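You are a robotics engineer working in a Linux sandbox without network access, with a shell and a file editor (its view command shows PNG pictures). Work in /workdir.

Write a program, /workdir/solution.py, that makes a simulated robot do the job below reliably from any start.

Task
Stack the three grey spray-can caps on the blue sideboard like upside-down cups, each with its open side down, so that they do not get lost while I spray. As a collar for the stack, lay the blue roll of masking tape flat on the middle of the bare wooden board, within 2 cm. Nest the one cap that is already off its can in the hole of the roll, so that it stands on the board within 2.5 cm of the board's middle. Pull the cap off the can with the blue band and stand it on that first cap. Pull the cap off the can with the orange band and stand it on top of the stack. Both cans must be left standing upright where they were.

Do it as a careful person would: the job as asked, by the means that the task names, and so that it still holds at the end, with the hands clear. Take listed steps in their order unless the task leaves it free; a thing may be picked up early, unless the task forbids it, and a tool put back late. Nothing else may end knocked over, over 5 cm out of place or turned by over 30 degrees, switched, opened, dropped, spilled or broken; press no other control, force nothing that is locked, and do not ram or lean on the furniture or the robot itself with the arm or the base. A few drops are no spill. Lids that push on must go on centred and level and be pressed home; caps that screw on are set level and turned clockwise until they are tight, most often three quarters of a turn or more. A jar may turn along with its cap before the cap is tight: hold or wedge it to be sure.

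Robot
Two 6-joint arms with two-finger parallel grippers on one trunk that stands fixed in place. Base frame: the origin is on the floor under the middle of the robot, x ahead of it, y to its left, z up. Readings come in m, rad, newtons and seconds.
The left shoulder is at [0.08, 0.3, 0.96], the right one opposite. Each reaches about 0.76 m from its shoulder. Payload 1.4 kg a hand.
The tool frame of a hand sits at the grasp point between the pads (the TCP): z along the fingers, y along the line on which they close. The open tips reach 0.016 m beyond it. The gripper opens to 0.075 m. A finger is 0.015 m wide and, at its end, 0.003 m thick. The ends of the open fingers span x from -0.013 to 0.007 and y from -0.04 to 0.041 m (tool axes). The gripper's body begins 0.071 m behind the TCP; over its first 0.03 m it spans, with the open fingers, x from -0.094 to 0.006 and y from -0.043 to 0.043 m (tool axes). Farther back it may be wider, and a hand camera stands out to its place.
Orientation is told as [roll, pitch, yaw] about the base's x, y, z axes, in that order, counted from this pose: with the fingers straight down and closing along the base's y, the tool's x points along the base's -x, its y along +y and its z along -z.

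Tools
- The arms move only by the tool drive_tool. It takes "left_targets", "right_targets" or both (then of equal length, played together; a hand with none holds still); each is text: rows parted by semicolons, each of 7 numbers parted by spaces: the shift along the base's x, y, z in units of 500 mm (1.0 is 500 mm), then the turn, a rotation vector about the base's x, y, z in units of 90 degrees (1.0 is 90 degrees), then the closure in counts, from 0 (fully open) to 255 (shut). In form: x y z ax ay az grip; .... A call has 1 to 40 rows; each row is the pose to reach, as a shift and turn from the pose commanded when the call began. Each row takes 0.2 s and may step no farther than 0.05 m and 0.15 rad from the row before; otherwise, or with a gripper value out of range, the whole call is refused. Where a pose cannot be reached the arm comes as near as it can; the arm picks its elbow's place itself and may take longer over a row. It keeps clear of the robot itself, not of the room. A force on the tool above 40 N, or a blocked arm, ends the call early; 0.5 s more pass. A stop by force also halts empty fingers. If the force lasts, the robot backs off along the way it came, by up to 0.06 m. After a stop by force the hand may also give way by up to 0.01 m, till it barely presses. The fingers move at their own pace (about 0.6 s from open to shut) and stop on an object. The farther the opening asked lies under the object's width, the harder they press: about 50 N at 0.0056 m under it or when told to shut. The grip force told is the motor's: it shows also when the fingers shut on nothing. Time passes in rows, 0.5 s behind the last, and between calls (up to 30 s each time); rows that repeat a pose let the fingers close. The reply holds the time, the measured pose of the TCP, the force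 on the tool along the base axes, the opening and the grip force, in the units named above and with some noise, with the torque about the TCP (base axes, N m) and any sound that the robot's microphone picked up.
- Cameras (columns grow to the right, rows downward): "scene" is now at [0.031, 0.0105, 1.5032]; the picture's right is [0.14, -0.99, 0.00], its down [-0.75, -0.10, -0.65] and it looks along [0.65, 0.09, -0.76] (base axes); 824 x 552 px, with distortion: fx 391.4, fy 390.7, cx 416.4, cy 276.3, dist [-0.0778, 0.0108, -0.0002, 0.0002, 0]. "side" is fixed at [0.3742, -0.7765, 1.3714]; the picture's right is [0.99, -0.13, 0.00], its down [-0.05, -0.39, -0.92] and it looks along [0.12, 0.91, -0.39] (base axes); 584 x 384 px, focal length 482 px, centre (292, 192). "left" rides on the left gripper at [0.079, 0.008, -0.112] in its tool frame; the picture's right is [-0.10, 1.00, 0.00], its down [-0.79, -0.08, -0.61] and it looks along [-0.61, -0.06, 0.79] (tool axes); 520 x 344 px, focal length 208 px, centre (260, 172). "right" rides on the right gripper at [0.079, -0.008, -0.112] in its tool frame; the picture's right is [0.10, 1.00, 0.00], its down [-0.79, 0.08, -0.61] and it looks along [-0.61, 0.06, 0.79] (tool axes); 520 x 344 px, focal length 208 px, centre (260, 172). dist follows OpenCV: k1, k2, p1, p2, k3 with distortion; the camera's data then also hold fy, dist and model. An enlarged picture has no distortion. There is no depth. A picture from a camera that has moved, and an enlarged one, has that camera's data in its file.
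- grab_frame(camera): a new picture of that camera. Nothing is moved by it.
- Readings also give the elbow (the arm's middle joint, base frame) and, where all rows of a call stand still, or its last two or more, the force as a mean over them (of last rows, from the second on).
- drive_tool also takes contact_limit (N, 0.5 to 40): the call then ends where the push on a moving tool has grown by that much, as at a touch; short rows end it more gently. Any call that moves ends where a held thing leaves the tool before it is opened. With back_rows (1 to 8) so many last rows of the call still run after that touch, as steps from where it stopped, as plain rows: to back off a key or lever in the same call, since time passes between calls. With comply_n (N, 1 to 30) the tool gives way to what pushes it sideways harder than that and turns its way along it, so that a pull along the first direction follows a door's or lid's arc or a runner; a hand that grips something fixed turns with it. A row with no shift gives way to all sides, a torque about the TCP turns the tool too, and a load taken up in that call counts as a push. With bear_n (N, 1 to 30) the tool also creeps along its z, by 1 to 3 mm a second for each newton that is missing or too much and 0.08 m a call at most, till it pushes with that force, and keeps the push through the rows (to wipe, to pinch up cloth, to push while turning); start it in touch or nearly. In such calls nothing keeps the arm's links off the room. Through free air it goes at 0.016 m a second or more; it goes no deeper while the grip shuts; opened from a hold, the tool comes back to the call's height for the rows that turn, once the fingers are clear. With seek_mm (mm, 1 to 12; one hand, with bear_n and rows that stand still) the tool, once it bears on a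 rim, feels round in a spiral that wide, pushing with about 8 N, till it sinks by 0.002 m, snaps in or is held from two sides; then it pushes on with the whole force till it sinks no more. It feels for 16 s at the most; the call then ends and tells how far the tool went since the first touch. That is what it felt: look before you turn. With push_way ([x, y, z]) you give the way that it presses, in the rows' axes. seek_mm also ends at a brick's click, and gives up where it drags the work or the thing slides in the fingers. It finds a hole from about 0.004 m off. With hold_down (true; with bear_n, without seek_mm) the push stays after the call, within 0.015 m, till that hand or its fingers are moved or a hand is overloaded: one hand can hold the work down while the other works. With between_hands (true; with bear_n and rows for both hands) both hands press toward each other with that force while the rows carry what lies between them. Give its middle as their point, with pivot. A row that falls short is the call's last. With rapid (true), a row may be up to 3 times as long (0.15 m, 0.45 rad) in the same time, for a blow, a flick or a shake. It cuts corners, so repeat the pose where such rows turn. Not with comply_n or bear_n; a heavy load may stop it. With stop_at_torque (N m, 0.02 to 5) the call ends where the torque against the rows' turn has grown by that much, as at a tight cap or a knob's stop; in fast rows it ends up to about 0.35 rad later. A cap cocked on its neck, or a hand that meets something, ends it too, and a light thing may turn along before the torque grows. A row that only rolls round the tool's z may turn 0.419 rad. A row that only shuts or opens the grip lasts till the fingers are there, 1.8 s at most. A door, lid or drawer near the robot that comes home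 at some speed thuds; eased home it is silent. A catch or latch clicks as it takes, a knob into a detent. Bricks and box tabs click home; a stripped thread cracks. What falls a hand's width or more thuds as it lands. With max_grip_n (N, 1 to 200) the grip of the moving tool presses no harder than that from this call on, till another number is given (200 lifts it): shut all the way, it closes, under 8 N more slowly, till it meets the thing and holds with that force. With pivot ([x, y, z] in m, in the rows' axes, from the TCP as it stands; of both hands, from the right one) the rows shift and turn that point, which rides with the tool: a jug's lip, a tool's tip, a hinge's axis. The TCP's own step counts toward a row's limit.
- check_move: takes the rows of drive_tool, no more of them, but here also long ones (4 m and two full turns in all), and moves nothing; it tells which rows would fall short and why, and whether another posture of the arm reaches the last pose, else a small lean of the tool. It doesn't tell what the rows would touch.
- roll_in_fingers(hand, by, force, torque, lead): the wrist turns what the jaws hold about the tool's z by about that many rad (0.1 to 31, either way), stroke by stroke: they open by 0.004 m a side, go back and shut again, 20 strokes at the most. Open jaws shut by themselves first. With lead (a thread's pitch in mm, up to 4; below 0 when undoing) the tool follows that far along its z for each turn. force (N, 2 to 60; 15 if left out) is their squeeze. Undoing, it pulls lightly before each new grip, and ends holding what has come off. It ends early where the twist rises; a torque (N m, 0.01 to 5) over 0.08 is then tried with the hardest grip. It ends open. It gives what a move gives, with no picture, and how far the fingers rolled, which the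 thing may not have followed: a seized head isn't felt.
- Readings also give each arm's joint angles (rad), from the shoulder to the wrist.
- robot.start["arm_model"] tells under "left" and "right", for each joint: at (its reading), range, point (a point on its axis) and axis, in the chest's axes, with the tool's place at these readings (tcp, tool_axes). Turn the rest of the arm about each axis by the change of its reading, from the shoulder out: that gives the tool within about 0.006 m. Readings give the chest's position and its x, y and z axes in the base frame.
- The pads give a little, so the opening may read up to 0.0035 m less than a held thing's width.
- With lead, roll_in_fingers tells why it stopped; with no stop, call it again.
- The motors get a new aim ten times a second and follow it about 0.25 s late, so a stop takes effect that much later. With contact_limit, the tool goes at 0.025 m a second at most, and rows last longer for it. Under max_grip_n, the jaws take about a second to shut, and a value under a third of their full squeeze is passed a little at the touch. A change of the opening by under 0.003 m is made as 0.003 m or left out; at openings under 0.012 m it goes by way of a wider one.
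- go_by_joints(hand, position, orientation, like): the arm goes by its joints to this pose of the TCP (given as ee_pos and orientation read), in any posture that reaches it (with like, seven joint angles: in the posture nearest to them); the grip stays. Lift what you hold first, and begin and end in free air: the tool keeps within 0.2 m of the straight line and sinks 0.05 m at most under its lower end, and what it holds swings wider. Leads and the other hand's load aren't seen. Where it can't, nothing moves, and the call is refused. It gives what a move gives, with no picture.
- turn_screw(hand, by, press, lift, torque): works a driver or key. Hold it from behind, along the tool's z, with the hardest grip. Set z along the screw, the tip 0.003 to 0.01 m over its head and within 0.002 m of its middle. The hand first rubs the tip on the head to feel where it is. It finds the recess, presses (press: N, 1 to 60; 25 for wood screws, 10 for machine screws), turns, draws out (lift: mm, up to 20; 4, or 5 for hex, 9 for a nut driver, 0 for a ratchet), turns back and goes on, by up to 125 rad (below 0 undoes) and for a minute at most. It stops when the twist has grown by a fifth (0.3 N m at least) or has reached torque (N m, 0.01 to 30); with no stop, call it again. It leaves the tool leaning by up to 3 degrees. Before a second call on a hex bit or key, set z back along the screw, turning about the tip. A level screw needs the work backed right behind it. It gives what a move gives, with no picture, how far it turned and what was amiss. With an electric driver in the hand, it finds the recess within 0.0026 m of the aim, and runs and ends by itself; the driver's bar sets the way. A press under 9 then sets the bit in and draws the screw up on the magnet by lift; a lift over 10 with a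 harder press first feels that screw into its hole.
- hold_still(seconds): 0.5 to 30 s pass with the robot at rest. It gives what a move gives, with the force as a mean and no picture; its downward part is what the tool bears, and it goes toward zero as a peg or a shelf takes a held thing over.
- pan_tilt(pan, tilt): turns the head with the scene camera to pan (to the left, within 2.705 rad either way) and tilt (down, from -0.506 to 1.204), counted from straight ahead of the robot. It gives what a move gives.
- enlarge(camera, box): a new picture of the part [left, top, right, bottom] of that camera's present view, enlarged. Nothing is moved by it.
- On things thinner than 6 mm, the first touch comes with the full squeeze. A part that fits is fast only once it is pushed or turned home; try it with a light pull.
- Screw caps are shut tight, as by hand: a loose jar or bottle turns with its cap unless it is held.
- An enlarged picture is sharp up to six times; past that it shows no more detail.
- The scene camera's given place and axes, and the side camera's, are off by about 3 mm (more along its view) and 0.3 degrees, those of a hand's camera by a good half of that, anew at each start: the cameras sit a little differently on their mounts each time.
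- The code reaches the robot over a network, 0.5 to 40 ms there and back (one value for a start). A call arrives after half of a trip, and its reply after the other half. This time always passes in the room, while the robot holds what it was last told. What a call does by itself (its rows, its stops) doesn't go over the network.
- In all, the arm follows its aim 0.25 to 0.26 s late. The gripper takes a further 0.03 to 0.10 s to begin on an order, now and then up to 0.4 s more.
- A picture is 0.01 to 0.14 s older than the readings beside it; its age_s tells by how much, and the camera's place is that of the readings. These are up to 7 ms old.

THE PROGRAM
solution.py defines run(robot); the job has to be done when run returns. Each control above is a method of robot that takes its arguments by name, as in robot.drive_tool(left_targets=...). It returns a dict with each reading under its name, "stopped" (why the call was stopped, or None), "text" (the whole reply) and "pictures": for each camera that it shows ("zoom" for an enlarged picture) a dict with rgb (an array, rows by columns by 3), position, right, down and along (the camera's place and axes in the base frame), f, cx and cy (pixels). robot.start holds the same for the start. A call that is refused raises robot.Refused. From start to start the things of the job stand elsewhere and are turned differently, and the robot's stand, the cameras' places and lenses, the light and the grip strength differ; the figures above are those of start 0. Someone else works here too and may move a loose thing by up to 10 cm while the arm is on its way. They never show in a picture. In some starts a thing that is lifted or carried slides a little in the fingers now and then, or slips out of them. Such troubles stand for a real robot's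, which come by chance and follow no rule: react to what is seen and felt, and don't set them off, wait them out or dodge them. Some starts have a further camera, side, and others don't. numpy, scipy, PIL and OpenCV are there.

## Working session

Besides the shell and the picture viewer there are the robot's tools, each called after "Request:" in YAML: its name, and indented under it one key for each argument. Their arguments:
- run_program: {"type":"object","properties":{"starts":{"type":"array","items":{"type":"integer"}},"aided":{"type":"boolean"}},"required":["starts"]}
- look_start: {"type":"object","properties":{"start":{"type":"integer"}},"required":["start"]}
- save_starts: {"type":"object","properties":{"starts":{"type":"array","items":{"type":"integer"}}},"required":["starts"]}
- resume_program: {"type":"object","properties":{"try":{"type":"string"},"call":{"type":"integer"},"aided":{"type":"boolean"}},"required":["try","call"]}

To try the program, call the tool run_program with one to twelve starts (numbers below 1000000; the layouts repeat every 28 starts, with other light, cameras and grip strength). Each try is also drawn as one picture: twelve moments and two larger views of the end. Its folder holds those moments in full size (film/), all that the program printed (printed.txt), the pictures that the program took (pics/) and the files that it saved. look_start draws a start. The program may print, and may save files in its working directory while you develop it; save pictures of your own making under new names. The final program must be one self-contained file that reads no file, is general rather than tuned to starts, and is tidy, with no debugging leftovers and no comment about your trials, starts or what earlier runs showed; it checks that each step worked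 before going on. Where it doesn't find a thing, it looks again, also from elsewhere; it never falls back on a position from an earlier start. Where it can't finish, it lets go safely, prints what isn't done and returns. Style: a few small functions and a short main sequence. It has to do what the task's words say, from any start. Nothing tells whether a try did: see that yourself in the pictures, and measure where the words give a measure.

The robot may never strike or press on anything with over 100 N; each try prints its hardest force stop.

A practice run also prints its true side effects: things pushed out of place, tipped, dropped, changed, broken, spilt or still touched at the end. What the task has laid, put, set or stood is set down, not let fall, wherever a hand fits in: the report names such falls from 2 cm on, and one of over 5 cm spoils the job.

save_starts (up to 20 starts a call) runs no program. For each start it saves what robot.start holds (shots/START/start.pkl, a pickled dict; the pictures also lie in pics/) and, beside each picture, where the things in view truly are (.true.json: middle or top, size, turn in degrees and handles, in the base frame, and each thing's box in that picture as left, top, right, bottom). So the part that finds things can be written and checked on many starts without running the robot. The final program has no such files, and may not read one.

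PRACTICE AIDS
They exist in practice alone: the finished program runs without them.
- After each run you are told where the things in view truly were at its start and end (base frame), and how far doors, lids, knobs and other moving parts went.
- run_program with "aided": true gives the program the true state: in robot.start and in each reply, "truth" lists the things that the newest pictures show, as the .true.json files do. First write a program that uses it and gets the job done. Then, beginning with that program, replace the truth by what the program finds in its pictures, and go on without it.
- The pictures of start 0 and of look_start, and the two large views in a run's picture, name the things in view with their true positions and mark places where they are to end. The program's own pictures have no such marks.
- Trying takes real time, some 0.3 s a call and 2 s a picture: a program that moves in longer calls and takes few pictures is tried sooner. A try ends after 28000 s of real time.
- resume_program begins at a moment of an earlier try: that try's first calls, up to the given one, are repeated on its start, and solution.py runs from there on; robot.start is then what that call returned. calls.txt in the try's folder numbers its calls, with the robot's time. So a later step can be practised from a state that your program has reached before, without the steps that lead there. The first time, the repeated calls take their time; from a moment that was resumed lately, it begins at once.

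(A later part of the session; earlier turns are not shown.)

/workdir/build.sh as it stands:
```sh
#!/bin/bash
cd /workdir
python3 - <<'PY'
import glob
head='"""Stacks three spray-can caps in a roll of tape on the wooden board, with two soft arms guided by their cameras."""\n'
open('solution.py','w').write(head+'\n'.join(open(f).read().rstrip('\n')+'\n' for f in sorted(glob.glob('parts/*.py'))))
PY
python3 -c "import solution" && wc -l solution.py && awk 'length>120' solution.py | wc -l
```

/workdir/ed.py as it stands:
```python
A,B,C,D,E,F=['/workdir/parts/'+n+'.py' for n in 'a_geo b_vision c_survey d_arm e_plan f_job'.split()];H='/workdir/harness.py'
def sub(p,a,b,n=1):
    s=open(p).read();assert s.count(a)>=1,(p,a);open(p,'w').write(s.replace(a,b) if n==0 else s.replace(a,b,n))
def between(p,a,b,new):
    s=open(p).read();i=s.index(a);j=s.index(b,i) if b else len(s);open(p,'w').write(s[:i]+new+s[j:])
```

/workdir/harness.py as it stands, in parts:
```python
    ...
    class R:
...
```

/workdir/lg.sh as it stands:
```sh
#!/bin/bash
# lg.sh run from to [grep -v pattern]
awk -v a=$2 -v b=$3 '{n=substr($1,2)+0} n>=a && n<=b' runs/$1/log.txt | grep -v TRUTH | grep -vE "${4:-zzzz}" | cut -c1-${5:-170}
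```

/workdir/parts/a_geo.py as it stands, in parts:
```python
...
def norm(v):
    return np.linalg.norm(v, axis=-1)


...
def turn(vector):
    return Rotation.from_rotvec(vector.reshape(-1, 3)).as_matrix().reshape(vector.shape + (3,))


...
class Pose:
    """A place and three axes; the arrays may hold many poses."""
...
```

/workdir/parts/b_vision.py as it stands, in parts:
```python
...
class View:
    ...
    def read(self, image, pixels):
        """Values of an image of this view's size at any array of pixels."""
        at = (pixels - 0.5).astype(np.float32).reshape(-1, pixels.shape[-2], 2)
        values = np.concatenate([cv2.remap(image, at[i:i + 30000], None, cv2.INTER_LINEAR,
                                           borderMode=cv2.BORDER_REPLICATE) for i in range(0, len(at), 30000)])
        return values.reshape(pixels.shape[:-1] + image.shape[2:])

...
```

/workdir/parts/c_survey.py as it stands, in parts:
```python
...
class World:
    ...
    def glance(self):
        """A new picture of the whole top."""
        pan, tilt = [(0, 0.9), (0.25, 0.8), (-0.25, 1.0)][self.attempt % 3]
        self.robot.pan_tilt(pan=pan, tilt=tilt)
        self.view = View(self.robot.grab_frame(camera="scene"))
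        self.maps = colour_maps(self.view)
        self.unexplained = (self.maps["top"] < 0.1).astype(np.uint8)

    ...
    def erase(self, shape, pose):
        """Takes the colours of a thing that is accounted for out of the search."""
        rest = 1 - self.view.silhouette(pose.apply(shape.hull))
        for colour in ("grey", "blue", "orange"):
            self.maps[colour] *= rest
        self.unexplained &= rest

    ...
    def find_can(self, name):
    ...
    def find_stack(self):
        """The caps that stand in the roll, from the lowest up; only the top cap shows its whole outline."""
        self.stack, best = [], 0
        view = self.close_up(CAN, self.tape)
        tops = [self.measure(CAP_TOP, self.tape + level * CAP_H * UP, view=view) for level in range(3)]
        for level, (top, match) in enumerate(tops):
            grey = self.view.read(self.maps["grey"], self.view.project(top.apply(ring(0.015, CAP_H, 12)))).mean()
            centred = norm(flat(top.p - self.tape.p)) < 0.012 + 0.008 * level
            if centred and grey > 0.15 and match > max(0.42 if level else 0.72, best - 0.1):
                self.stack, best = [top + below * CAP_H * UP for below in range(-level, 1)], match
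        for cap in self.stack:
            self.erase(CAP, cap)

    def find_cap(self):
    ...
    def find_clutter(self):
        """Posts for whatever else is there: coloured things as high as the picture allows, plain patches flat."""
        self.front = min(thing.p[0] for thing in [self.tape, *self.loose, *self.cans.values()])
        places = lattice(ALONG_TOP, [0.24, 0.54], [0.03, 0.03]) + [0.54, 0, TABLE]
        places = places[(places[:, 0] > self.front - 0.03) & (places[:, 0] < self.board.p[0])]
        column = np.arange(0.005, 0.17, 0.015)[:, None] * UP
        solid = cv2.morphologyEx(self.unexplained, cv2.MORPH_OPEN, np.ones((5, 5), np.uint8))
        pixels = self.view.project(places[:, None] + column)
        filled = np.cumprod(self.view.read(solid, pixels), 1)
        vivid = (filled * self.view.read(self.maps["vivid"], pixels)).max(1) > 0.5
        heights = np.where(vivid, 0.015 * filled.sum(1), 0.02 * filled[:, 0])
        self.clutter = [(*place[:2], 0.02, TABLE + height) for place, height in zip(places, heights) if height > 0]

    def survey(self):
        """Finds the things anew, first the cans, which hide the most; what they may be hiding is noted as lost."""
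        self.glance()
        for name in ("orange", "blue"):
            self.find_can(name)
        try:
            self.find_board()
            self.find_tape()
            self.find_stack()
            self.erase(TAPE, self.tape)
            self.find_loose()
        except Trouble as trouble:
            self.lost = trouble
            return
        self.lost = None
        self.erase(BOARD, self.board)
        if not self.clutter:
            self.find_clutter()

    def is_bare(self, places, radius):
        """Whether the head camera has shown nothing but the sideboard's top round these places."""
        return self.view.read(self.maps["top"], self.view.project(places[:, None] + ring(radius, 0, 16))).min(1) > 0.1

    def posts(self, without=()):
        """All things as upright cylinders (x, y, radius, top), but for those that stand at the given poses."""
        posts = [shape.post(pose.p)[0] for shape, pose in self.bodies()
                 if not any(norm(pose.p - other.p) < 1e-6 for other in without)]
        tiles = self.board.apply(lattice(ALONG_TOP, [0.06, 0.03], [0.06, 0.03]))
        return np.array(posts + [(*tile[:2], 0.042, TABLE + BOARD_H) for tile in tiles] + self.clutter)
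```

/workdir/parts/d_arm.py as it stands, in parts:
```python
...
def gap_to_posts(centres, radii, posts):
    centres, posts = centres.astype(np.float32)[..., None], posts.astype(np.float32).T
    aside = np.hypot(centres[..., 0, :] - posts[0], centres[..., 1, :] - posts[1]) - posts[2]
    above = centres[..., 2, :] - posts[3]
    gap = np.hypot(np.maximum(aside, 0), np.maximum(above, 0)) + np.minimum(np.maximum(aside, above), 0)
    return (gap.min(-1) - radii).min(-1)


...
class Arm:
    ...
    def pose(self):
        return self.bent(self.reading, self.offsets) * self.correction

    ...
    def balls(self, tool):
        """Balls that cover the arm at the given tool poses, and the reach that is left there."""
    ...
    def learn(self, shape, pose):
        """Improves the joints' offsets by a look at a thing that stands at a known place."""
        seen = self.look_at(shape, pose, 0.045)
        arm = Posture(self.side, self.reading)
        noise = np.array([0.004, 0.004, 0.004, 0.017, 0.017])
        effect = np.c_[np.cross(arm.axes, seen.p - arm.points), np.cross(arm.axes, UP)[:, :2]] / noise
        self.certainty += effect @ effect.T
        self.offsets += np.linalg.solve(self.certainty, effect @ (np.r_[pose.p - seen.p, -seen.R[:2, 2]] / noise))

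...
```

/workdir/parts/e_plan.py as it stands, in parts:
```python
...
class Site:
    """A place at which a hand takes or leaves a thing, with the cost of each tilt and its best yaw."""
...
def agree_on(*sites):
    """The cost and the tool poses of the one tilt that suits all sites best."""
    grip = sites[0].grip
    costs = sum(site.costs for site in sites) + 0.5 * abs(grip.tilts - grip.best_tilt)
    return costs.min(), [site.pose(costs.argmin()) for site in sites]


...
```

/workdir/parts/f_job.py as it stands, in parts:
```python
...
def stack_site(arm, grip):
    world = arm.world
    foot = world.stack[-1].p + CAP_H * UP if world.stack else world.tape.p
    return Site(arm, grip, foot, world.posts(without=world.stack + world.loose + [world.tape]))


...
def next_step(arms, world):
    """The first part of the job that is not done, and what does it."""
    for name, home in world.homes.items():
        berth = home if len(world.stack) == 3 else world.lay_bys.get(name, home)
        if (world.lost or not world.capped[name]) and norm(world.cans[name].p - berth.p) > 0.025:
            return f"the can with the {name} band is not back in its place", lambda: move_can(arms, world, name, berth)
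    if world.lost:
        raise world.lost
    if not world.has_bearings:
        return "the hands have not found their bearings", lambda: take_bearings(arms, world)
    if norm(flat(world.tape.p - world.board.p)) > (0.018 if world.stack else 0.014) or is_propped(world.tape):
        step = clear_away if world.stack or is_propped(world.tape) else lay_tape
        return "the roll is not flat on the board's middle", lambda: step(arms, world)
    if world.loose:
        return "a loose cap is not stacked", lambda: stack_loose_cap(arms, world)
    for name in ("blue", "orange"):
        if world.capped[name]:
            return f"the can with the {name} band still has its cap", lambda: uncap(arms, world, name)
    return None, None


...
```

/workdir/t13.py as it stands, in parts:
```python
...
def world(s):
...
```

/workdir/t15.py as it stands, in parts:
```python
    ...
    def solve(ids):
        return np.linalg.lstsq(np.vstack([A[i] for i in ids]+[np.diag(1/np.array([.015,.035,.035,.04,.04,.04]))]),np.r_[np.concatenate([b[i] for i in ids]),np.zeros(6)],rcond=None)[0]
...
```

```bash
cd /workdir && ./lg.sh 040_start214 36 110 '    d |    T ' 180 | head -70; echo ...; ./lg.sh 040_start214 205 305 '    d ' 200 | head -150
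```

```text
#38 207s   fit CAN_BODY scene [ 0.4206 -0.2079  0.7983] d [ 0.6 -2.9 -1.7] tilt 0.0 q 0.88
#38 207s   fit CAP scene [ 0.4178 -0.2063  0.9457] d [-1.7  1.  -1.7] tilt 0.0 q 0.98
#39 207s   fit CAN_BODY scene [0.4788 0.1883 0.7987] d [ 3.8  3.3 -1.3] tilt 0.0 q 0.91
#39 207s   fit CAP scene [0.4756 0.1871 0.9459] d [-2.3 -0.7 -1.5] tilt 0.0 q 1.00
#40 207s   fit BOARD scene [0.6585 0.0674 0.7962] d [ 3.4  0.4 -3.8] tilt 0.0 q 1.00
#41 207s   fit TAPE scene [0.536  0.06   0.7983] d [11.  -0.  -1.7] tilt 0.0 q 0.45
#41 207s   fit TAPE scene [0.5194 0.0613 0.8109] d [-5.6  1.3 -1.4] tilt 6.3 q 0.60
#41 207s   fit TAPE scene [0.521  0.06   0.8112] d [-4.   0.  -1.1] tilt 1.4 q 0.39
#41 207s   fit TAPE scene [0.5211 0.0591 0.8112] d [-3.9 -0.9 -1.2] tilt 4.0 q 0.40
#41 207s   fit TAPE scene [0.52   0.0574 0.8105] d [-5.  -2.6 -1.8] tilt 10.3 q 0.57
#41 207s   fit TAPE scene [0.5232 0.0597 0.8103] d [-1.8 -0.3 -2. ] tilt 9.1 q 1.00
#41 207s   fit TAPE scene [0.5232 0.0597 0.8103] d [-1.8 -0.3 -2.1] tilt 3.4 q 0.99
#42 207s   fit CAP_TOP scene [0.5005 0.061  0.8113] d [-22.    1.4  -0. ] tilt 0.0 q 0.50
#42 207s   fit CAP_TOP scene [0.4933 0.0563 0.8624] d [-29.1  -3.3  -0.1] tilt 0.0 q 0.36
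#42 207s   fit CAP_TOP scene [0.5357 0.0756 0.9138] d [13.3 16.   0.1] tilt 0.0 q 0.10
#43 207s   fit CAP scene [ 0.4631 -0.0603  0.7978] d [-1.9 -0.3 -2.2] tilt 0.0 q 0.98
#43 207s SURVEY board [0.655  0.0671] tape [0.5224 0.0596 0.8113] stack [] loose [array([ 0.4617, -0.0601,  0.8   ])] {'orange': (array([ 0.4166, -0.2056]), True), 'blue': (array([
#43 207s > clear_away
#43 207s > shut_on right
#43 207s   route r [0.472 0.076 0.883] [51. 53.] n 30 cost 0.0 0.0 0.0 cpu 1.3
#45 221s   fit TAPE hand [0.5324 0.0677 0.8045] d [ 9.9  8.1 -6.8] tilt 3.7 q 0.66
#45 221s   corr r [  6.   7. -14.] [ 2.4 -1.7 -2.3]
#47 224s   settle r [0.482 0.088 0.854] yt [51. 53.] calls 2 miss [ 0.7 -0.1  1.1] lead [ 1. -2. -6.] slack 126
#48 224s   fit TAPE hand [0.524  0.0584 0.8095] d [ 1.6 -1.2 -1.8] tilt 3.8 q 0.99
#53 228s   settle r [0.482 0.088 0.854] yt [51. 53.] calls 5 miss [-0.1  0.4  0.2] lead [ 1. -2. -4.] slack 107
#54 228s   fit TAPE hand [0.5209 0.0579 0.814 ] d [-1.5 -1.7  2.7] tilt 0.1 q 0.99
#58 231s   settle r [0.482 0.088 0.854] yt [51. 53.] calls 4 miss [ 0.6 -0.7 -0.5] lead [ 4.  2. 11.] slack 109
#59 231s   fit TAPE hand [0.522  0.0589 0.813 ] d [-0.4 -0.7  1.7] tilt 0.2 q 0.99
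#65 236s   settle r [0.482 0.088 0.828] yt [51. 53.] calls 6 miss [-0.5 -0.5 -0.9] lead [2. 2. 8.] slack 115
#66 236s   fit TAPE hand [0.523  0.0615 0.8098] d [ 0.5  1.9 -1.5] tilt 0.2 q 0.99
#75 242s   settle r [0.482 0.088 0.828] yt [51. 53.] calls 9 miss [-0.7 -0.3 -0.7] lead [ 5.  3. 11.] slack 113
#76 242s   fit TAPE hand [0.5227 0.0593 0.8112] d [ 0.3 -0.3 -0.1] tilt 0.0 q 0.99
#77 244s   grip r (0.0, 30) -> 0.018 27.4
#78 244s   fit TAPE hand [0.525  0.0652 0.8121] d [2.6 5.6 0.8] tilt 0.9 q 0.96
#81 246s   fit TAPE hand [0.5232 0.0637 0.8451] d [0.4 0.3 0.1] tilt 0.2 q 0.98
#81 246s > put_aside right
#81 246s   route r [0.38  0.108 0.859] [47. 43.] n 9 cost 0.7 0.7 0.0 cpu 1.4
#83 251s   fit TAPE hand [0.4172 0.082  0.8352] d [ 0.  -0.  -0.4] tilt 0.0 q 0.98
#99 263s   down r calls 16 miss [ 2.4  1.8 -1.8] lead [ -6.  -5. -13.] F [-3.7, -2.9, 4.4]
#99 263s > let_go right
#100 264s   grip r (0.042,) -> 0.0418 0.0
#101 267s > park left
#101 267s > park right
#101 267s   route r [ 0.3  -0.42  1.08] [-27.  60.] n 29 cost 0.0 0.0 0.0 cpu 1.4
#105 276s   fit CAN_BODY scene [ 0.4206 -0.2078  0.7983] d [ 0.6 -2.8 -1.7] tilt 0.0 q 0.89
#105 276s   fit CAP scene [ 0.4178 -0.2063  0.9457] d [-1.8  1.  -1.7] tilt 0.0 q 0.98
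#106 276s   fit CAN_BODY scene [0.4788 0.1882 0.7988] d [ 3.8  3.2 -1.2] tilt 0.0 q 0.91
#106 276s   fit CAP scene [0.4756 0.1872 0.9458] d [-2.3 -0.7 -1.6] tilt 0.0 q 1.00
#107 276s   fit BOARD scene [0.6593 0.0676 0.7956] d [ 4.2  0.5 -4.4] tilt 0.0 q 1.00
#108 276s   fit TAPE scene [0.4058 0.071  0.7992] d [ 0.8 -4.  -0.8] tilt 0.0 q 0.99
#109 276s   fit CAP_TOP scene [0.3995 0.0718 0.8   ] d [-5.9  0.9  0. ] tilt 0.0 q 0.52
#109 276s   fit CAP_TOP scene [0.3809 0.0694 0.8509] d [-24.4  -1.5  -0.3] tilt 0.0 q 0.34
#109 276s   fit CAP_TOP scene [0.4102 0.0549 0.9024] d [  4.9 -16.    0. ] tilt 0.0 q 0.18
#110 276s   fit CAP scene [ 0.4631 -0.0603  0.7977] d [-1.9 -0.3 -2.3] tilt 0.0 q 1.00
#110 276s SURVEY board [0.6553 0.0671] tape [0.4053 0.0709 0.8   ] stack [] loose [array([ 0.4617, -0.0601,  0.8   ])] {'orange': (array([ 0.4165, -0.2056]), True), 'blue': (array(
#110 276s > lay_tape
#110 276s > shut_on left
#110 276s   route l [0.367 0.04  0.878] [-34.  52.] n 25 cost 0.0 0.0 0.0 cpu 1.5
...
#205 375s     T ('lid', [0.655, 0.058, 0.871], 2)
#206 376s     T ('lid', [0.658, 0.063, 0.888], 1)
#206 376s   settle l [0.659 0.065 0.911] yt [-6. 56.] calls 2 miss [ 0.3  0.2 -0.3] lead [ 1. -0. 13.] slack 35
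#207 376s   fit held hand [0.6591 0.0661 0.8642] d [-0.2  0.5 -0.4] tilt 0.6 q 0.89
#208 376s     T ('lid', [0.659, 0.063, 0.888], 1)
#208 376s   fit TAPE hand [0.6596 0.0673 0.8192] d [0.4 1.8 1.2] tilt 0.2 q 1.00
#209 376s     T ('lid', [0.661, 0.062, 0.889], 0)
#210 377s     T ('lid', [0.659, 0.064, 0.883], 1)
#211 378s     T ('lid', [0.657, 0.065, 0.876], 1)
#211 378s   settle l [0.659 0.065 0.896] yt [-6. 56.] calls 3 miss [-0.6 -0.2 -0.9] lead [ -1.   0. -10.] slack 43
#212 378s   fit held hand [0.6574 0.0654 0.849 ] d [-0.2 -0.  -0.1] tilt 0.3 q 0.91
#213 378s     T ('lid', [0.657, 0.065, 0.875], 1)
#213 378s   fit TAPE hand [0.6594 0.0648 0.8172] d [ 0.2 -0.6 -0.8] tilt 0.1 q 1.00
#214 379s     T ('lid', [0.658, 0.064, 0.872], 1)
#215 380s     T ('lid', [0.658, 0.064, 0.867], 1)
#216 380s     T ('lid', [0.658, 0.064, 0.863], 1)
#217 381s     T ('lid', [0.658, 0.065, 0.857], 2)
#218 382s     T ('lid', [0.659, 0.065, 0.855], 1)
#219 383s     T ('lid', [0.656, 0.066, 0.847], 2)
#220 383s     T ('lid', [0.659, 0.066, 0.846], 1)
#220 383s   down l calls 7 miss [1.2 0.3 1.8] lead [-0.  1. -9.] F [-1.1, 0.6, 1.6]
#220 383s > let_go left
#221 384s     T ('lid', [0.66, 0.066, 0.844], 0)
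#221 384s   grip l (0.075,) -> 0.0747 0.0
#222 387s     T ('lid', [0.659, 0.067, 0.844], 0)
#222 387s > park left
#222 387s   route l [0.3  0.42 1.08] [27. 60.] n 26 cost 0.0 0.0 0.0 cpu 1.5
#223 395s > park right
#226 396s   fit CAN_BODY scene [ 0.4206 -0.2078  0.7984] d [ 0.6 -2.8 -1.6] tilt 0.0 q 0.88
#226 396s   fit CAP scene [ 0.4178 -0.2063  0.9457] d [-1.8  1.  -1.7] tilt 0.0 q 0.97
#227 396s   fit CAN_BODY scene [0.5823 0.0741 0.8002] d [27.3 19.1  0.2] tilt 0.0 q 0.28
#228 396s   fit CAN_BODY scene [0.4788 0.1882 0.7988] d [ 3.8  3.2 -1.2] tilt 0.0 q 0.91
#228 396s   fit CAP scene [0.4757 0.1872 0.9457] d [-2.2 -0.6 -1.7] tilt 0.0 q 1.00
#229 396s   fit BOARD scene [0.6592 0.0676 0.7957] d [ 3.9  0.4 -4.3] tilt 0.0 q 1.00
#230 396s   fit TAPE scene [0.6599 0.0655 0.8173] d [ 4.9  0.5 -0.7] tilt 0.0 q 1.00
#231 396s   fit CAP_TOP scene [0.6604 0.0683 0.8176] d [ 1.2  2.9 -0.4] tilt 0.0 q 0.95
#231 396s   fit CAP_TOP scene [0.6382 0.0702 0.8689] d [-21.    4.8  -0.3] tilt 0.0 q 0.27
#231 396s   fit CAP_TOP scene [0.66   0.0733 0.9203] d [ 0.8  7.9 -0.1] tilt 0.0 q 0.05
#231 396s SURVEY board [0.6553 0.0672] tape [0.6592 0.0654 0.818 ] stack [array([0.66  , 0.0682, 0.818 ])] loose [] {'orange': (array([ 0.4166, -0.2056]), True), 'blue': (array([0.4743, 0.1866]), True
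#231 396s > uncap blue
#231 396s > plan_pull left
#231 396s > plan_pull right
#231 396s > shut_on left
#231 396s   route l [0.432 0.248 0.93 ] [-55.  82.] n 21 cost 0.0 0.1 0.1 cpu 1.2
#233 410s   fit CAN_TOP hand [0.4728 0.1904 0.8163] d [-1.5  3.8 16.3] tilt 0.0 q 0.90
#233 410s Setback: the left hand does not see the thing where it was.
#233 410s > park left
#233 410s   route l [0.3  0.42 1.08] [27. 60.] n 21 cost 0.1 0.1 0.0 cpu 1.4
#234 416s > park right
#237 417s   fit CAN_BODY scene [ 0.4209 -0.2079  0.7979] d [ 0.9 -2.9 -2.1] tilt 0.0 q 0.88
#237 417s   fit CAP scene [ 0.4179 -0.2061  0.9457] d [-1.8  1.  -1.7] tilt 0.0 q 0.97
#238 417s   fit CAN_BODY scene [0.5783 0.0759 0.8002] d [23.3 15.9  0.2] tilt 0.0 q 0.18
#239 417s   fit CAN_BODY scene [0.4791 0.1883 0.7988] d [ 4.1 -1.7 -1.2] tilt 0.0 q 0.94
#239 417s   fit CAP scene [0.476  0.1874 0.9458] d [-2.2 -0.6 -1.6] tilt 0.0 q 1.00
#240 417s   fit BOARD scene [0.6594 0.0677 0.7959] d [ 4.1  0.5 -4.1] tilt 0.0 q 0.99
#241 417s   fit TAPE scene [0.6599 0.0657 0.8176] d [-0.1  0.7 -0.4] tilt 0.0 q 1.00
#242 417s   fit CAP_TOP scene [0.6609 0.0685 0.8177] d [ 1.3  2.8 -0.3] tilt 0.0 q 0.97
#242 417s   fit CAP_TOP scene [0.6408 0.0564 0.869 ] d [-18.7  -9.3  -0.2] tilt 0.0 q 0.22
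#242 417s   fit CAP_TOP scene [0.672  0.0615 0.9206] d [12.4 -4.2  0.2] tilt 0.0 q 0.02
#242 417s SURVEY board [0.6557 0.0674] tape [0.6596 0.0657 0.818 ] stack [array([0.6606, 0.0685, 0.818 ])] loose [] {'orange': (array([ 0.4167, -0.2054]), True), 'blue': (array([0.4747, 0.1869]), True
#242 417s > uncap blue
#242 417s > plan_pull left
#242 417s > plan_pull right
#242 417s > shut_on left
#242 417s   route l [0.432 0.249 0.93 ] [-55.  82.] n 22 cost 0.0 0.1 0.1 cpu 1.0
#244 432s   fit CAN_TOP hand [0.4721 0.1883 0.8157] d [-2.6  1.4 15.7] tilt 0.0 q 0.81
#244 432s Setback: the left hand does not see the thing where it was.
#244 432s > park left
#244 432s   route l [0.3  0.42 1.08] [27. 60.] n 22 cost 0.1 0.1 0.0 cpu 1.4
#245 438s > park right
#248 440s   fit CAN_BODY scene [ 0.4205 -0.2079  0.7984] d [ 0.5 -2.9 -1.6] tilt 0.0 q 0.88
#248 440s   fit CAP scene [ 0.4176 -0.2064  0.9456] d [-1.8  1.  -1.8] tilt 0.0 q 0.97
#249 440s   fit CAN_BODY scene [0.5341 0.0702 0.7997] d [-15.9  20.2  -0.3] tilt 0.0 q 0.14
#250 440s   fit CAN_BODY scene [0.4786 0.1881 0.7986] d [ 3.6  3.1 -1.4] tilt 0.0 q 0.90
#250 440s   fit CAP scene [0.4755 0.187  0.9455] d [-2.1 -0.6 -1.9] tilt 0.0 q 1.00
#251 440s   fit BOARD scene [0.6585 0.0675 0.7959] d [ 2.8  0.1 -4.1] tilt 0.0 q 0.99
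#252 440s   fit TAPE scene [0.6596 0.0653 0.817 ] d [ 4.6  0.3 -1. ] tilt 0.0 q 1.00
#253 440s   fit CAP_TOP scene [0.6598 0.068  0.8176] d [ 1.2  2.8 -0.4] tilt 0.0 q 0.97
#253 440s   fit CAP_TOP scene [0.6352 0.0502 0.8689] d [-23.4 -15.   -0.3] tilt 0.0 q 0.31
#253 440s   fit CAP_TOP scene [0.6645 0.0674 0.9205] d [5.9 2.2 0.1] tilt 0.0 q 0.05
#253 440s SURVEY board [0.6548 0.067 ] tape [0.6586 0.0652 0.818 ] stack [array([0.6594, 0.0679, 0.818 ])] loose [] {'orange': (array([ 0.4163, -0.2058]), True), 'blue': (array([0.4738, 0.1863]), True
#253 440s > uncap blue
#253 440s > plan_pull left
#253 440s > plan_pull right
#253 440s > shut_on left
#253 440s   route l [0.403 0.161 0.93 ] [20. 82.] n 19 cost 0.0 0.4 0.4 cpu 1.2
#255 456s   fit CAN_TOP hand [0.5012 0.1664 0.7909] d [ 27.4 -19.9  -9.1] tilt 0.0 q 0.72
#255 456s   corr l [ -7.  28. -20.] [ 0.  0. -0.]
#265 465s   settle l [0.436 0.173 0.915] yt [20. 82.] calls 10 miss [-0.  -0.  -0.3] lead [-2. -1. -3.] slack 41
#266 465s   fit CAN_TOP hand [0.4822 0.1966 0.8071] d [ 8.3 10.3  7.1] tilt 0.0 q 0.77
#268 467s   settle l [0.436 0.173 0.915] yt [20. 82.] calls 2 miss [-1.1  0.7 -0.6] lead [-0. -1.  0.] slack 45
#269 467s   fit CAN_TOP hand [0.4713 0.1882 0.8003] d [-2.5  1.9  0.3] tilt 0.0 q 0.77
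#272 469s   settle l [0.436 0.173 0.915] yt [20. 82.] calls 3 miss [-1.   0.8 -0.2] lead [-0. -1. -3.] slack 44
#273 469s   fit CAN_TOP hand [0.4756 0.1864 0.8012] d [1.8 0.1 1.2] tilt 0.0 q 0.77
#275 472s     T ('lid', [0.475, 0.186, 0.973], 0)
#278 474s     T ('spray ', [0.475, 0.184, 0.889], 0) ('lid', [0.475, 0.184, 0.973], 0)
#278 474s   settle l [0.474 0.186 0.91 ] yt [20. 82.] calls 5 miss [ 0.  -0.4  0.1] lead [  2. -11.  -0.] slack 44
#279 475s     T ('spray ', [0.477, 0.179, 0.889], 0) ('lid', [0.477, 0.179, 0.973], 0)
#279 475s   grip l (0.058, 200) -> 0.0654 55.8
#279 475s > carry_can left blue
#280 476s     T ('spray ', [0.473, 0.178, 0.89], 2) ('lid', [0.475, 0.176, 0.974], 2)
#281 477s     T ('spray ', [0.475, 0.175, 0.898], 1) ('lid', [0.476, 0.174, 0.982], 1)
#282 478s     T ('spray ', [0.479, 0.176, 0.909], 2) ('lid', [0.475, 0.176, 0.992], 2)
#282 478s   route l [ 0.496 -0.     0.936] [-80.  82.] n 22 cost 0.1 0.1 0.0 cpu 1.4
#283 488s     T ('spray ', [0.452, -0.029, 0.911], 8) ('lid', [0.464, -0.026, 0.993], 8)
#284 490s     T ('spray ', [0.451, -0.048, 0.909], 8) ('lid', [0.463, -0.046, 0.992], 8)
#285 490s     T ('spray ', [0.47, -0.042, 0.904], 2) ('lid', [0.473, -0.042, 0.987], 2)
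#286 491s     T ('spray ', [0.472, -0.043, 0.9], 1) ('lid', [0.472, -0.044, 0.984], 1)
#287 492s     T ('spray ', [0.473, -0.043, 0.899], 2) ('lid', [0.471, -0.044, 0.983], 2)
#288 493s     T ('spray ', [0.472, -0.042, 0.897], 2) ('lid', [0.469, -0.044, 0.98], 2)
#289 494s     T ('spray ', [0.472, -0.04, 0.894], 2) ('lid', [0.47, -0.042, 0.977], 2)
#290 494s     T ('spray ', [0.472, -0.04, 0.89], 2) ('lid', [0.47, -0.042, 0.974], 2)
#292 496s     T ('spray ', [0.473, -0.04, 0.891], 2)
#293 496s     T ('spray ', [0.473, -0.041, 0.891], 3) ('lid', [0.47, -0.043, 0.974], 3)
#295 498s     T ('lid', [0.469, -0.042, 0.974], 3)
#299 501s     T ('spray ', [0.474, -0.041, 0.89], 2) ('lid', [0.471, -0.043, 0.974], 2)
#300 502s     T ('spray ', [0.474, -0.041, 0.891], 2)
#301 502s   down l calls 17 miss [ 2.5  0.5 10.5] lead [ -3.   0. -15.] F [-0.9, 1.4, 2.1]
#301 502s > shut_on right
#301 502s   route r [ 0.501 -0.074  0.998] [90. 68.] n 30 cost 0.0 0.1 0.1 cpu 1.8
#302 511s     T ('spray ', [0.476, -0.037, 0.89], 0) ('lid', [0.475, -0.037, 0.973], 0)
#303 511s   fit CAN_TOP hand [ 0.4846 -0.0313  0.817 ] d [-16.  -30.4  17. ] tilt 0.0 q 0.53
#303 511s   fit CAN_TOP hand [ 0.4793 -0.0286  0.8179] d [-5.4  2.6  0.9] tilt 1.9 q 0.55
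#303 511s Setback: the right hand does not see the thing where it was.
#303 511s > stand_can left
#304 512s     T ('lid', [0.476, -0.037, 0.973], 0)
#305 512s     T ('spray ', [0.476, -0.037, 0.889], 0)
```

```bash
cd /workdir && ./lg.sh 040_start214 0 37 '    d |    T |scene' 160 | head -50; grep -h -B1 offsets runs/036_start150/log.txt | cut -c1-150 | head -20
```

```text
#2 143s   fit FINGERS hand [0.0005 0.0002 0.0004] d [0.5 0.2 0.4] tilt 0.0 q 1.00
#3 143s   fit FINGERS hand [0.0003 0.0006 0.0004] d [0.3 0.6 0.4] tilt 0.0 q 1.00
#11 145s SURVEY board [0.6553 0.0671] tape [0.5224 0.0596 0.8113] stack [] loose [array([ 0.4617, -0.0601,  0.8   ])] {'orange': (array([ 0.4165, -0.2056]), Tru
#11 145s > take_bearings
#11 145s   route l [0.462 0.062 0.941] [-2. 50.] n 22 cost 0.0 0.0 0.0 cpu 1.5
#13 157s   fit TAPE hand [0.5228 0.0574 0.8084] d [ 0.4 -2.2 -2.9] tilt 1.1 q 1.00
#13 157s   offsets l [ 2.2  0.9 -4.   6.5  4.4 -1.5]
#13 157s   route l [0.463 0.052 0.941] [ 7. 50.] n 3 cost 0.1 0.1 0.0 cpu 1.6
#15 160s   fit TAPE hand [0.5139 0.0573 0.803 ] d [-8.5 -2.3 -8.3] tilt 5.7 q 1.00
#15 160s   offsets l [ 3.5  1.2 -6.2  8.8  6.9 -0.2]
#15 160s   route l [0.596 0.074 0.93 ] [-6. 50.] n 7 cost 0.0 0.0 0.0 cpu 1.2
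#17 164s   fit BOARD hand [0.6539 0.0739 0.7953] d [-1.4  6.8 -4.7] tilt 6.6 q 1.00
#17 164s   offsets l [ 3.   0.3 -4.2  6.   7.   2.2]
#17 164s > park left
#17 164s   route l [0.3  0.42 1.08] [27. 60.] n 24 cost 0.0 0.0 0.0 cpu 1.0
#18 170s   route r [0.475 0.023 0.941] [38. 50.] n 26 cost 0.0 0.0 0.0 cpu 1.1
#20 177s   fit TAPE hand [0.5255 0.0493 0.8003] d [  3.1 -10.3 -11. ] tilt 2.7 q 1.00
#20 177s   offsets r [-0.7  1.1 -5.   6.2 -2.1  3.8]
#20 177s   route r [ 0.516 -0.     0.941] [84. 50.] n 11 cost 0.0 0.0 0.0 cpu 1.4
#22 182s   fit TAPE hand [0.5072 0.0543 0.8153] d [-15.2  -5.4   4. ] tilt 6.9 q 0.98
#22 182s   offsets r [-0.4  2.7 -7.1  6.9  0.2  6.8]
#22 182s   route r [0.463 0.056 0.941] [ 3. 50.] n 16 cost 0.0 0.0 0.0 cpu 1.5
#24 187s   fit TAPE hand [0.5253 0.0579 0.808 ] d [ 2.9 -1.7 -3.3] tilt 3.6 q 1.00
#24 187s   offsets r [-1.   3.7 -9.6  9.7 -2.4  4.3]
#24 187s   route r [0.604 0.036 0.93 ] [32. 54.] n 8 cost 0.0 0.0 0.0 cpu 1.2
#26 191s   fit BOARD hand [0.6478 0.0637 0.7744] d [ -7.4  -3.4 -25.6] tilt 1.7 q 0.87
#26 191s   offsets r [-1.   3.  -9.7 10.  -2.3  3.8]
#26 191s > park right
#26 191s   route r [ 0.3  -0.42  1.08] [-27.  60.] n 28 cost 0.0 0.0 0.0 cpu 1.4
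#35 200s SURVEY board [0.655  0.0671] tape [0.5224 0.0596 0.8113] stack [] loose [array([ 0.4617, -0.0601,  0.8   ])] {'orange': (array([ 0.4166, -0.2056]), Tru
#35 200s > park left
#35 200s > park right
#13 19s   fit TAPE hand [0.4738 0.0167 0.792 ] d [-8.9  2.9 -8. ] tilt 3.0 q 1.00
#13 19s   offsets l [-0.5  0.1 -0.9 -0.5 -0.7  2.4]
--
#15 26s   fit TAPE hand [0.474  0.0176 0.7953] d [-8.7  3.8 -4.7] tilt 2.5 q 1.00
#15 26s   offsets l [-0.1 -0.1 -0.5 -1.4  0.5  4.1]
--
#17 35s   fit TAPE hand [0.4866 0.0135 0.8046] d [ 3.9 -0.2  4.6] tilt 1.4 q 1.00
#17 35s   offsets l [ 0.1  0.1 -0.6 -1.2  1.1  4.7]
--
#19 41s   fit BOARD hand [ 0.7083 -0.0375  0.8006] d [ 0.8 -2.3  0.6] tilt 0.6 q 1.00
#19 41s   offsets l [ 0.1  0.  -0.5 -1.3  1.1  4.9]
--
#22 58s   fit TAPE hand [0.4697 0.0134 0.7903] d [-13.   -0.4  -9.7] tilt 4.0 q 1.00
#22 58s   offsets r [ 0.4 -0.2 -0.6 -0.9  1.2 -2.6]
--
#24 64s   fit TAPE hand [0.4798 0.0127 0.804 ] d [-2.9 -1.1  4. ] tilt 1.1 q 1.00
#24 64s   offsets r [ 0.6 -0.1 -0.5 -1.4  1.8 -2.7]
--
#26 72s   fit TAPE hand [0.4835 0.0141 0.8007] d [0.8 0.4 0.7] tilt 0.3 q 1.00
#26 72s   offsets r [ 0.6 -0.  -0.5 -1.3  1.7 -2.9]
```

```bash
cd /workdir && cat > t31.py <<'E'
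import glob,re,sys,numpy as np
rows={}
for run in sorted(sum((glob.glob('runs/%s_*'%p) for p in sys.argv[1:]),[])):
    try: L=open(run+'/log.txt').read().split('\n')
    except: continue
    for i,l in enumerate(L[1:],1):
        if '  corr ' in l or 'does not see the thing' in l:
            m=re.search(r'fit (\w+) hand .* d \[([^\]]*)\] tilt ([\d.]+) q ([\d.]+)',L[i-1])
            if m:
                d=np.array(m.group(2).split(),float);rows.setdefault(m.group(1),[]).append([np.linalg.norm(d),d[2],float(m.group(4))])
                if 'does not' in l: print(run,L[i-1])
for k,r in rows.items():
    r=np.array(r);print(k,len(r),'norm',np.percentile(r[:,0],[50,90,97,100]).round(),'dz',np.percentile(r[:,1],[0,3,50,97,100]).round(),'q',np.percentile(r[:,2],[0,5,50]).round(2))
E
python3 t31.py 031 032 033 035 036 038
```

```text
runs/035_start5 #541 647s   fit BARE_TOP hand [ 0.4509 -0.3227  0.8143] d [ 12.9 -11.9  14.3] tilt 0.0 q 0.86
runs/035_start9 #258 315s   fit pile hand [ 0.6306 -0.0549  0.818 ] d [0. 0. 0.] tilt 0.0 q 0.00
CAN_TOP 113 norm [ 8. 13. 15. 19.] dz [-8. -6.  1.  6. 10.] q [0.68 0.72 0.86]
TAPE 54 norm [4. 5. 6. 6.] dz [-2. -2.  0.  3.  3.] q [0.99 0.99 1.  ]
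BOARD 26 norm [ 5.  7. 11. 17.] dz [-5. -4.  0.  3.  4.] q [0.88 0.94 1.  ]
CAP 37 norm [5. 8. 9. 9.] dz [-6. -5. -1.  3.  4.] q [0.86 0.88 0.94]
pile 50 norm [ 5.  8. 11. 13.] dz [-4. -4. -0.  2.  7.] q [0.   0.76 0.92]
BARE_TOP 14 norm [ 8. 20. 27. 29.] dz [-4. -3.  5. 15. 15.] q [0.75 0.78 0.9 ]
```

```bash
cd /workdir && cat > /tmp/e2.py <<'PY'
import sys; sys.path.insert(0,'/workdir')
from ed import *
sub(D,'''        self.offsets += np.linalg.solve(self.certainty, effect @ (np.r_[pose.p - seen.p, -seen.R[:2, 2]] / noise))''',
'''        error = np.r_[pose.p - seen.p, (pose.R - seen.R)[:2, 2]]
        self.offsets += np.linalg.solve(self.certainty, effect @ (error / noise))''')
between(C,'    def survey(self):','    def is_bare','''    def survey(self):
        """Finds all things anew; one that a can may be hiding is noted as lost, and the search goes on."""
        def search(*finders):
            try:
                for find in finders:
                    find()
            except Trouble as trouble:
                self.lost = self.lost or trouble

        self.glance()
        self.lost = None
        search(self.find_board)
        search(self.find_tape, self.find_stack)
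        for name in ("orange", "blue"):
            self.find_can(name)
        search(self.find_loose)
        if not self.lost and not self.clutter:
            self.find_clutter()

''')
sub(C,'''        for cap in self.stack:
            self.erase(CAP, cap)
''','''        self.erase(TAPE, self.tape)
        for cap in self.stack:
            self.erase(CAP, cap)
''')
sub(C,'''        self.front = min(''','''        self.erase(BOARD, self.board)
        self.front = min(''')
sub(F,'''        if (world.lost or not world.capped[name]) and norm(world.cans[name].p - berth.p) > 0.025:''',
'''        due = not world.capped[name] or (world.lost and world.attempt > 1)
        if due and norm(world.cans[name].p - berth.p) > 0.025:''')
PY
python3 /tmp/e2.py && ./build.sh && cp stub_main.py solution.py; sed -n '/def find_board/,/def find_clutter/p' parts/c_survey.py; python3 - <<'E'
from t13 import *
for s in (5,6,10,13,24,15,3):
    w,arms=world(s);goal=w.board.p+BOARD_H*UP;posts=w.posts(without=[w.tape]);hi=posts[posts[:,3]>goal[2]];out='%2d'%s
    c,(pick,put),arm=min([(*agree_on(Site(a,g,w.tape.p,posts),Site(a,g,goal,hi)),a) for a in arms for g in TAPE_GRIPS],key=lambda p:p[0])
    sh=np.clip(0.05 - arm.balls(put)[2], 0, 0.01);goal[0]-=sh;put=put+[-sh,0,0]
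    def two(arm,put,posts):
        o=''
        for l in(0,0.09):
            t=Pose(put.p+0.003*UP*(l>0),turn(-l*put.R[:,1])@put.R);c,r,sl=arm.balls(t);o+=' s%3d g%3d'%(sl*1e3,gap_to_posts(c,r,posts)*1e3)
        return o
    out+=two(arm,put,hi);w.tape=Pose(goal);w.loose=[]
    for lv in range(3):
        c,(put,),arm=min([(*agree_on(stack_site(a,LOOSE_GRIP)),a) for a in arms],key=lambda p:p[0])
        out+=' |'+two(arm,put,w.posts(without=w.stack+[w.tape]));w.stack.append(Pose(goal+lv*CAP_H*UP))
        if lv<2:w.capped[['blue','orange'][lv]]=False
    print(out)
E
```

```text
1413 solution.py
0
    def find_board(self):
        for guess in [self.board] * bool(self.board) + list(self.candidates("board")):
            view, fits = self.close_up(BOARD, guess), []
            for yaw in (0, 0.07, -0.07, 0.14, -0.14):
                fits.append(self.measure(BOARD, guess * Pose(R=turn(yaw * UP)), TURNING, view))
                if fits[-1][1] > 0.8:
                    break
            board, match = best_fit(fits)
            if match > 0.6:
                self.board = board
                return
        raise Trouble("the board was not found")

    def find_tape(self):
        """The roll lies flat or, if it has fallen on an edge, propped on that."""
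        for guess in list(self.candidates("tape")) + [self.tape] * bool(self.tape):
            view = self.close_up(TAPE, guess)
            fits = [self.measure(TAPE, guess, view=view)]
            if fits[0][1] < 0.8 and not self.stack:
                for lean in ring(0.22, 0, 6):
                    propped = Pose(flat(guess.p) + (TABLE + TAPE_R * norm(lean)) * UP, turn(lean))
                    tape, match = self.measure(TAPE, propped, TILTING, view)
                    fits.append((tape, match - 0.12 if is_propped(tape) else 0))
            tape, match = best_fit(fits)
            if match > 0.55:
                self.tape = tape
                return
        raise Trouble("the roll was not found")

    def find_can(self, name):
        self.cans.pop(name, None)
        for guess in self.candidates(name):
            view = self.close_up(CAN, guess)
            can, match = self.measure(CAN_BODY, guess, view=view)
            if match > 0.5:
                cap, match = self.measure(CAP, can + CAN_RIM * UP, view=view)
                self.capped[name] = match > 0.6
                self.cans[name] = cap + -CAN_RIM * UP if self.capped[name] else can
                return self.erase(self.can_shape(name), can)
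        raise Trouble(f"the can with the {name} band was not found")

    def find_stack(self):
        """The caps that stand in the roll, from the lowest up; only the top cap shows its whole outline."""
        self.stack, best = [], 0
        view = self.close_up(CAN, self.tape)
        tops = [self.measure(CAP_TOP, self.tape + level * CAP_H * UP, view=view) for level in range(3)]
        for level, (top, match) in enumerate(tops):
            grey = self.view.read(self.maps["grey"], self.view.project(top.apply(ring(0.015, CAP_H, 12)))).mean()
            centred = norm(flat(top.p - self.tape.p)) < 0.012 + 0.008 * level
            if centred and grey > 0.15 and match > max(0.42 if level else 0.72, best - 0.1):
                self.stack, best = [top + below * CAP_H * UP for below in range(-level, 1)], match
        self.erase(TAPE, self.tape)
        for cap in self.stack:
            self.erase(CAP, cap)

    def find_cap(self):
        for guess in self.candidates("cap"):
            cap, match = self.measure(CAP, guess)
            if match > 0.55:
                self.erase(CAP, cap)
                return cap
        raise Trouble("not all caps were found")

    def find_loose(self):
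        """The caps that are neither stacked nor on a can; their greys darken in the order of the stack."""
        self.loose = []
        while len(self.stack) + len(self.loose) + sum(self.capped.values()) < 3:
            self.loose.append(self.find_cap())
        self.loose.sort(key=lambda cap: -self.view.lightness(cap.apply(ring(0.015, CAP_H, 12))))

    def find_clutter(self):
 5 s 16 g-20 s 32 g-36 | s 21 g  6 s 34 g  6 | s 26 g 21 s 40 g  7 | s 13 g 35 s 29 g 37
 6 s 32 g  9 s 48 g  3 | s 35 g 34 s 48 g 32 | s 51 g 53 s 65 g 35 | s 40 g 77 s 55 g 77
10 s 32 g 10 s 48 g  4 | s 44 g 17 s 57 g  9 | s 48 g 39 s 62 g 28 | s 35 g 96 s 51 g 87
13 s 36 g 22 s 51 g 14 | s 53 g 32 s 65 g 32 | s 51 g 34 s 65 g 24 | s 38 g 50 s 54 g 52
24 s 34 g 13 s 50 g  8 | s 45 g 23 s 57 g 21 | s 53 g 34 s 67 g 18 | s 40 g 73 s 55 g 75
15 s 44 g 14 s 60 g  8 | s 49 g 25 s 62 g 23 | s 51 g 44 s 67 g 45 | s 50 g 45 s 66 g 46
 3 s 43 g 42 s 60 g 43 | s 49 g 33 s 65 g 37 | s 53 g 85 s 69 g 86 | s 53 g 93 s 68 g 92
```

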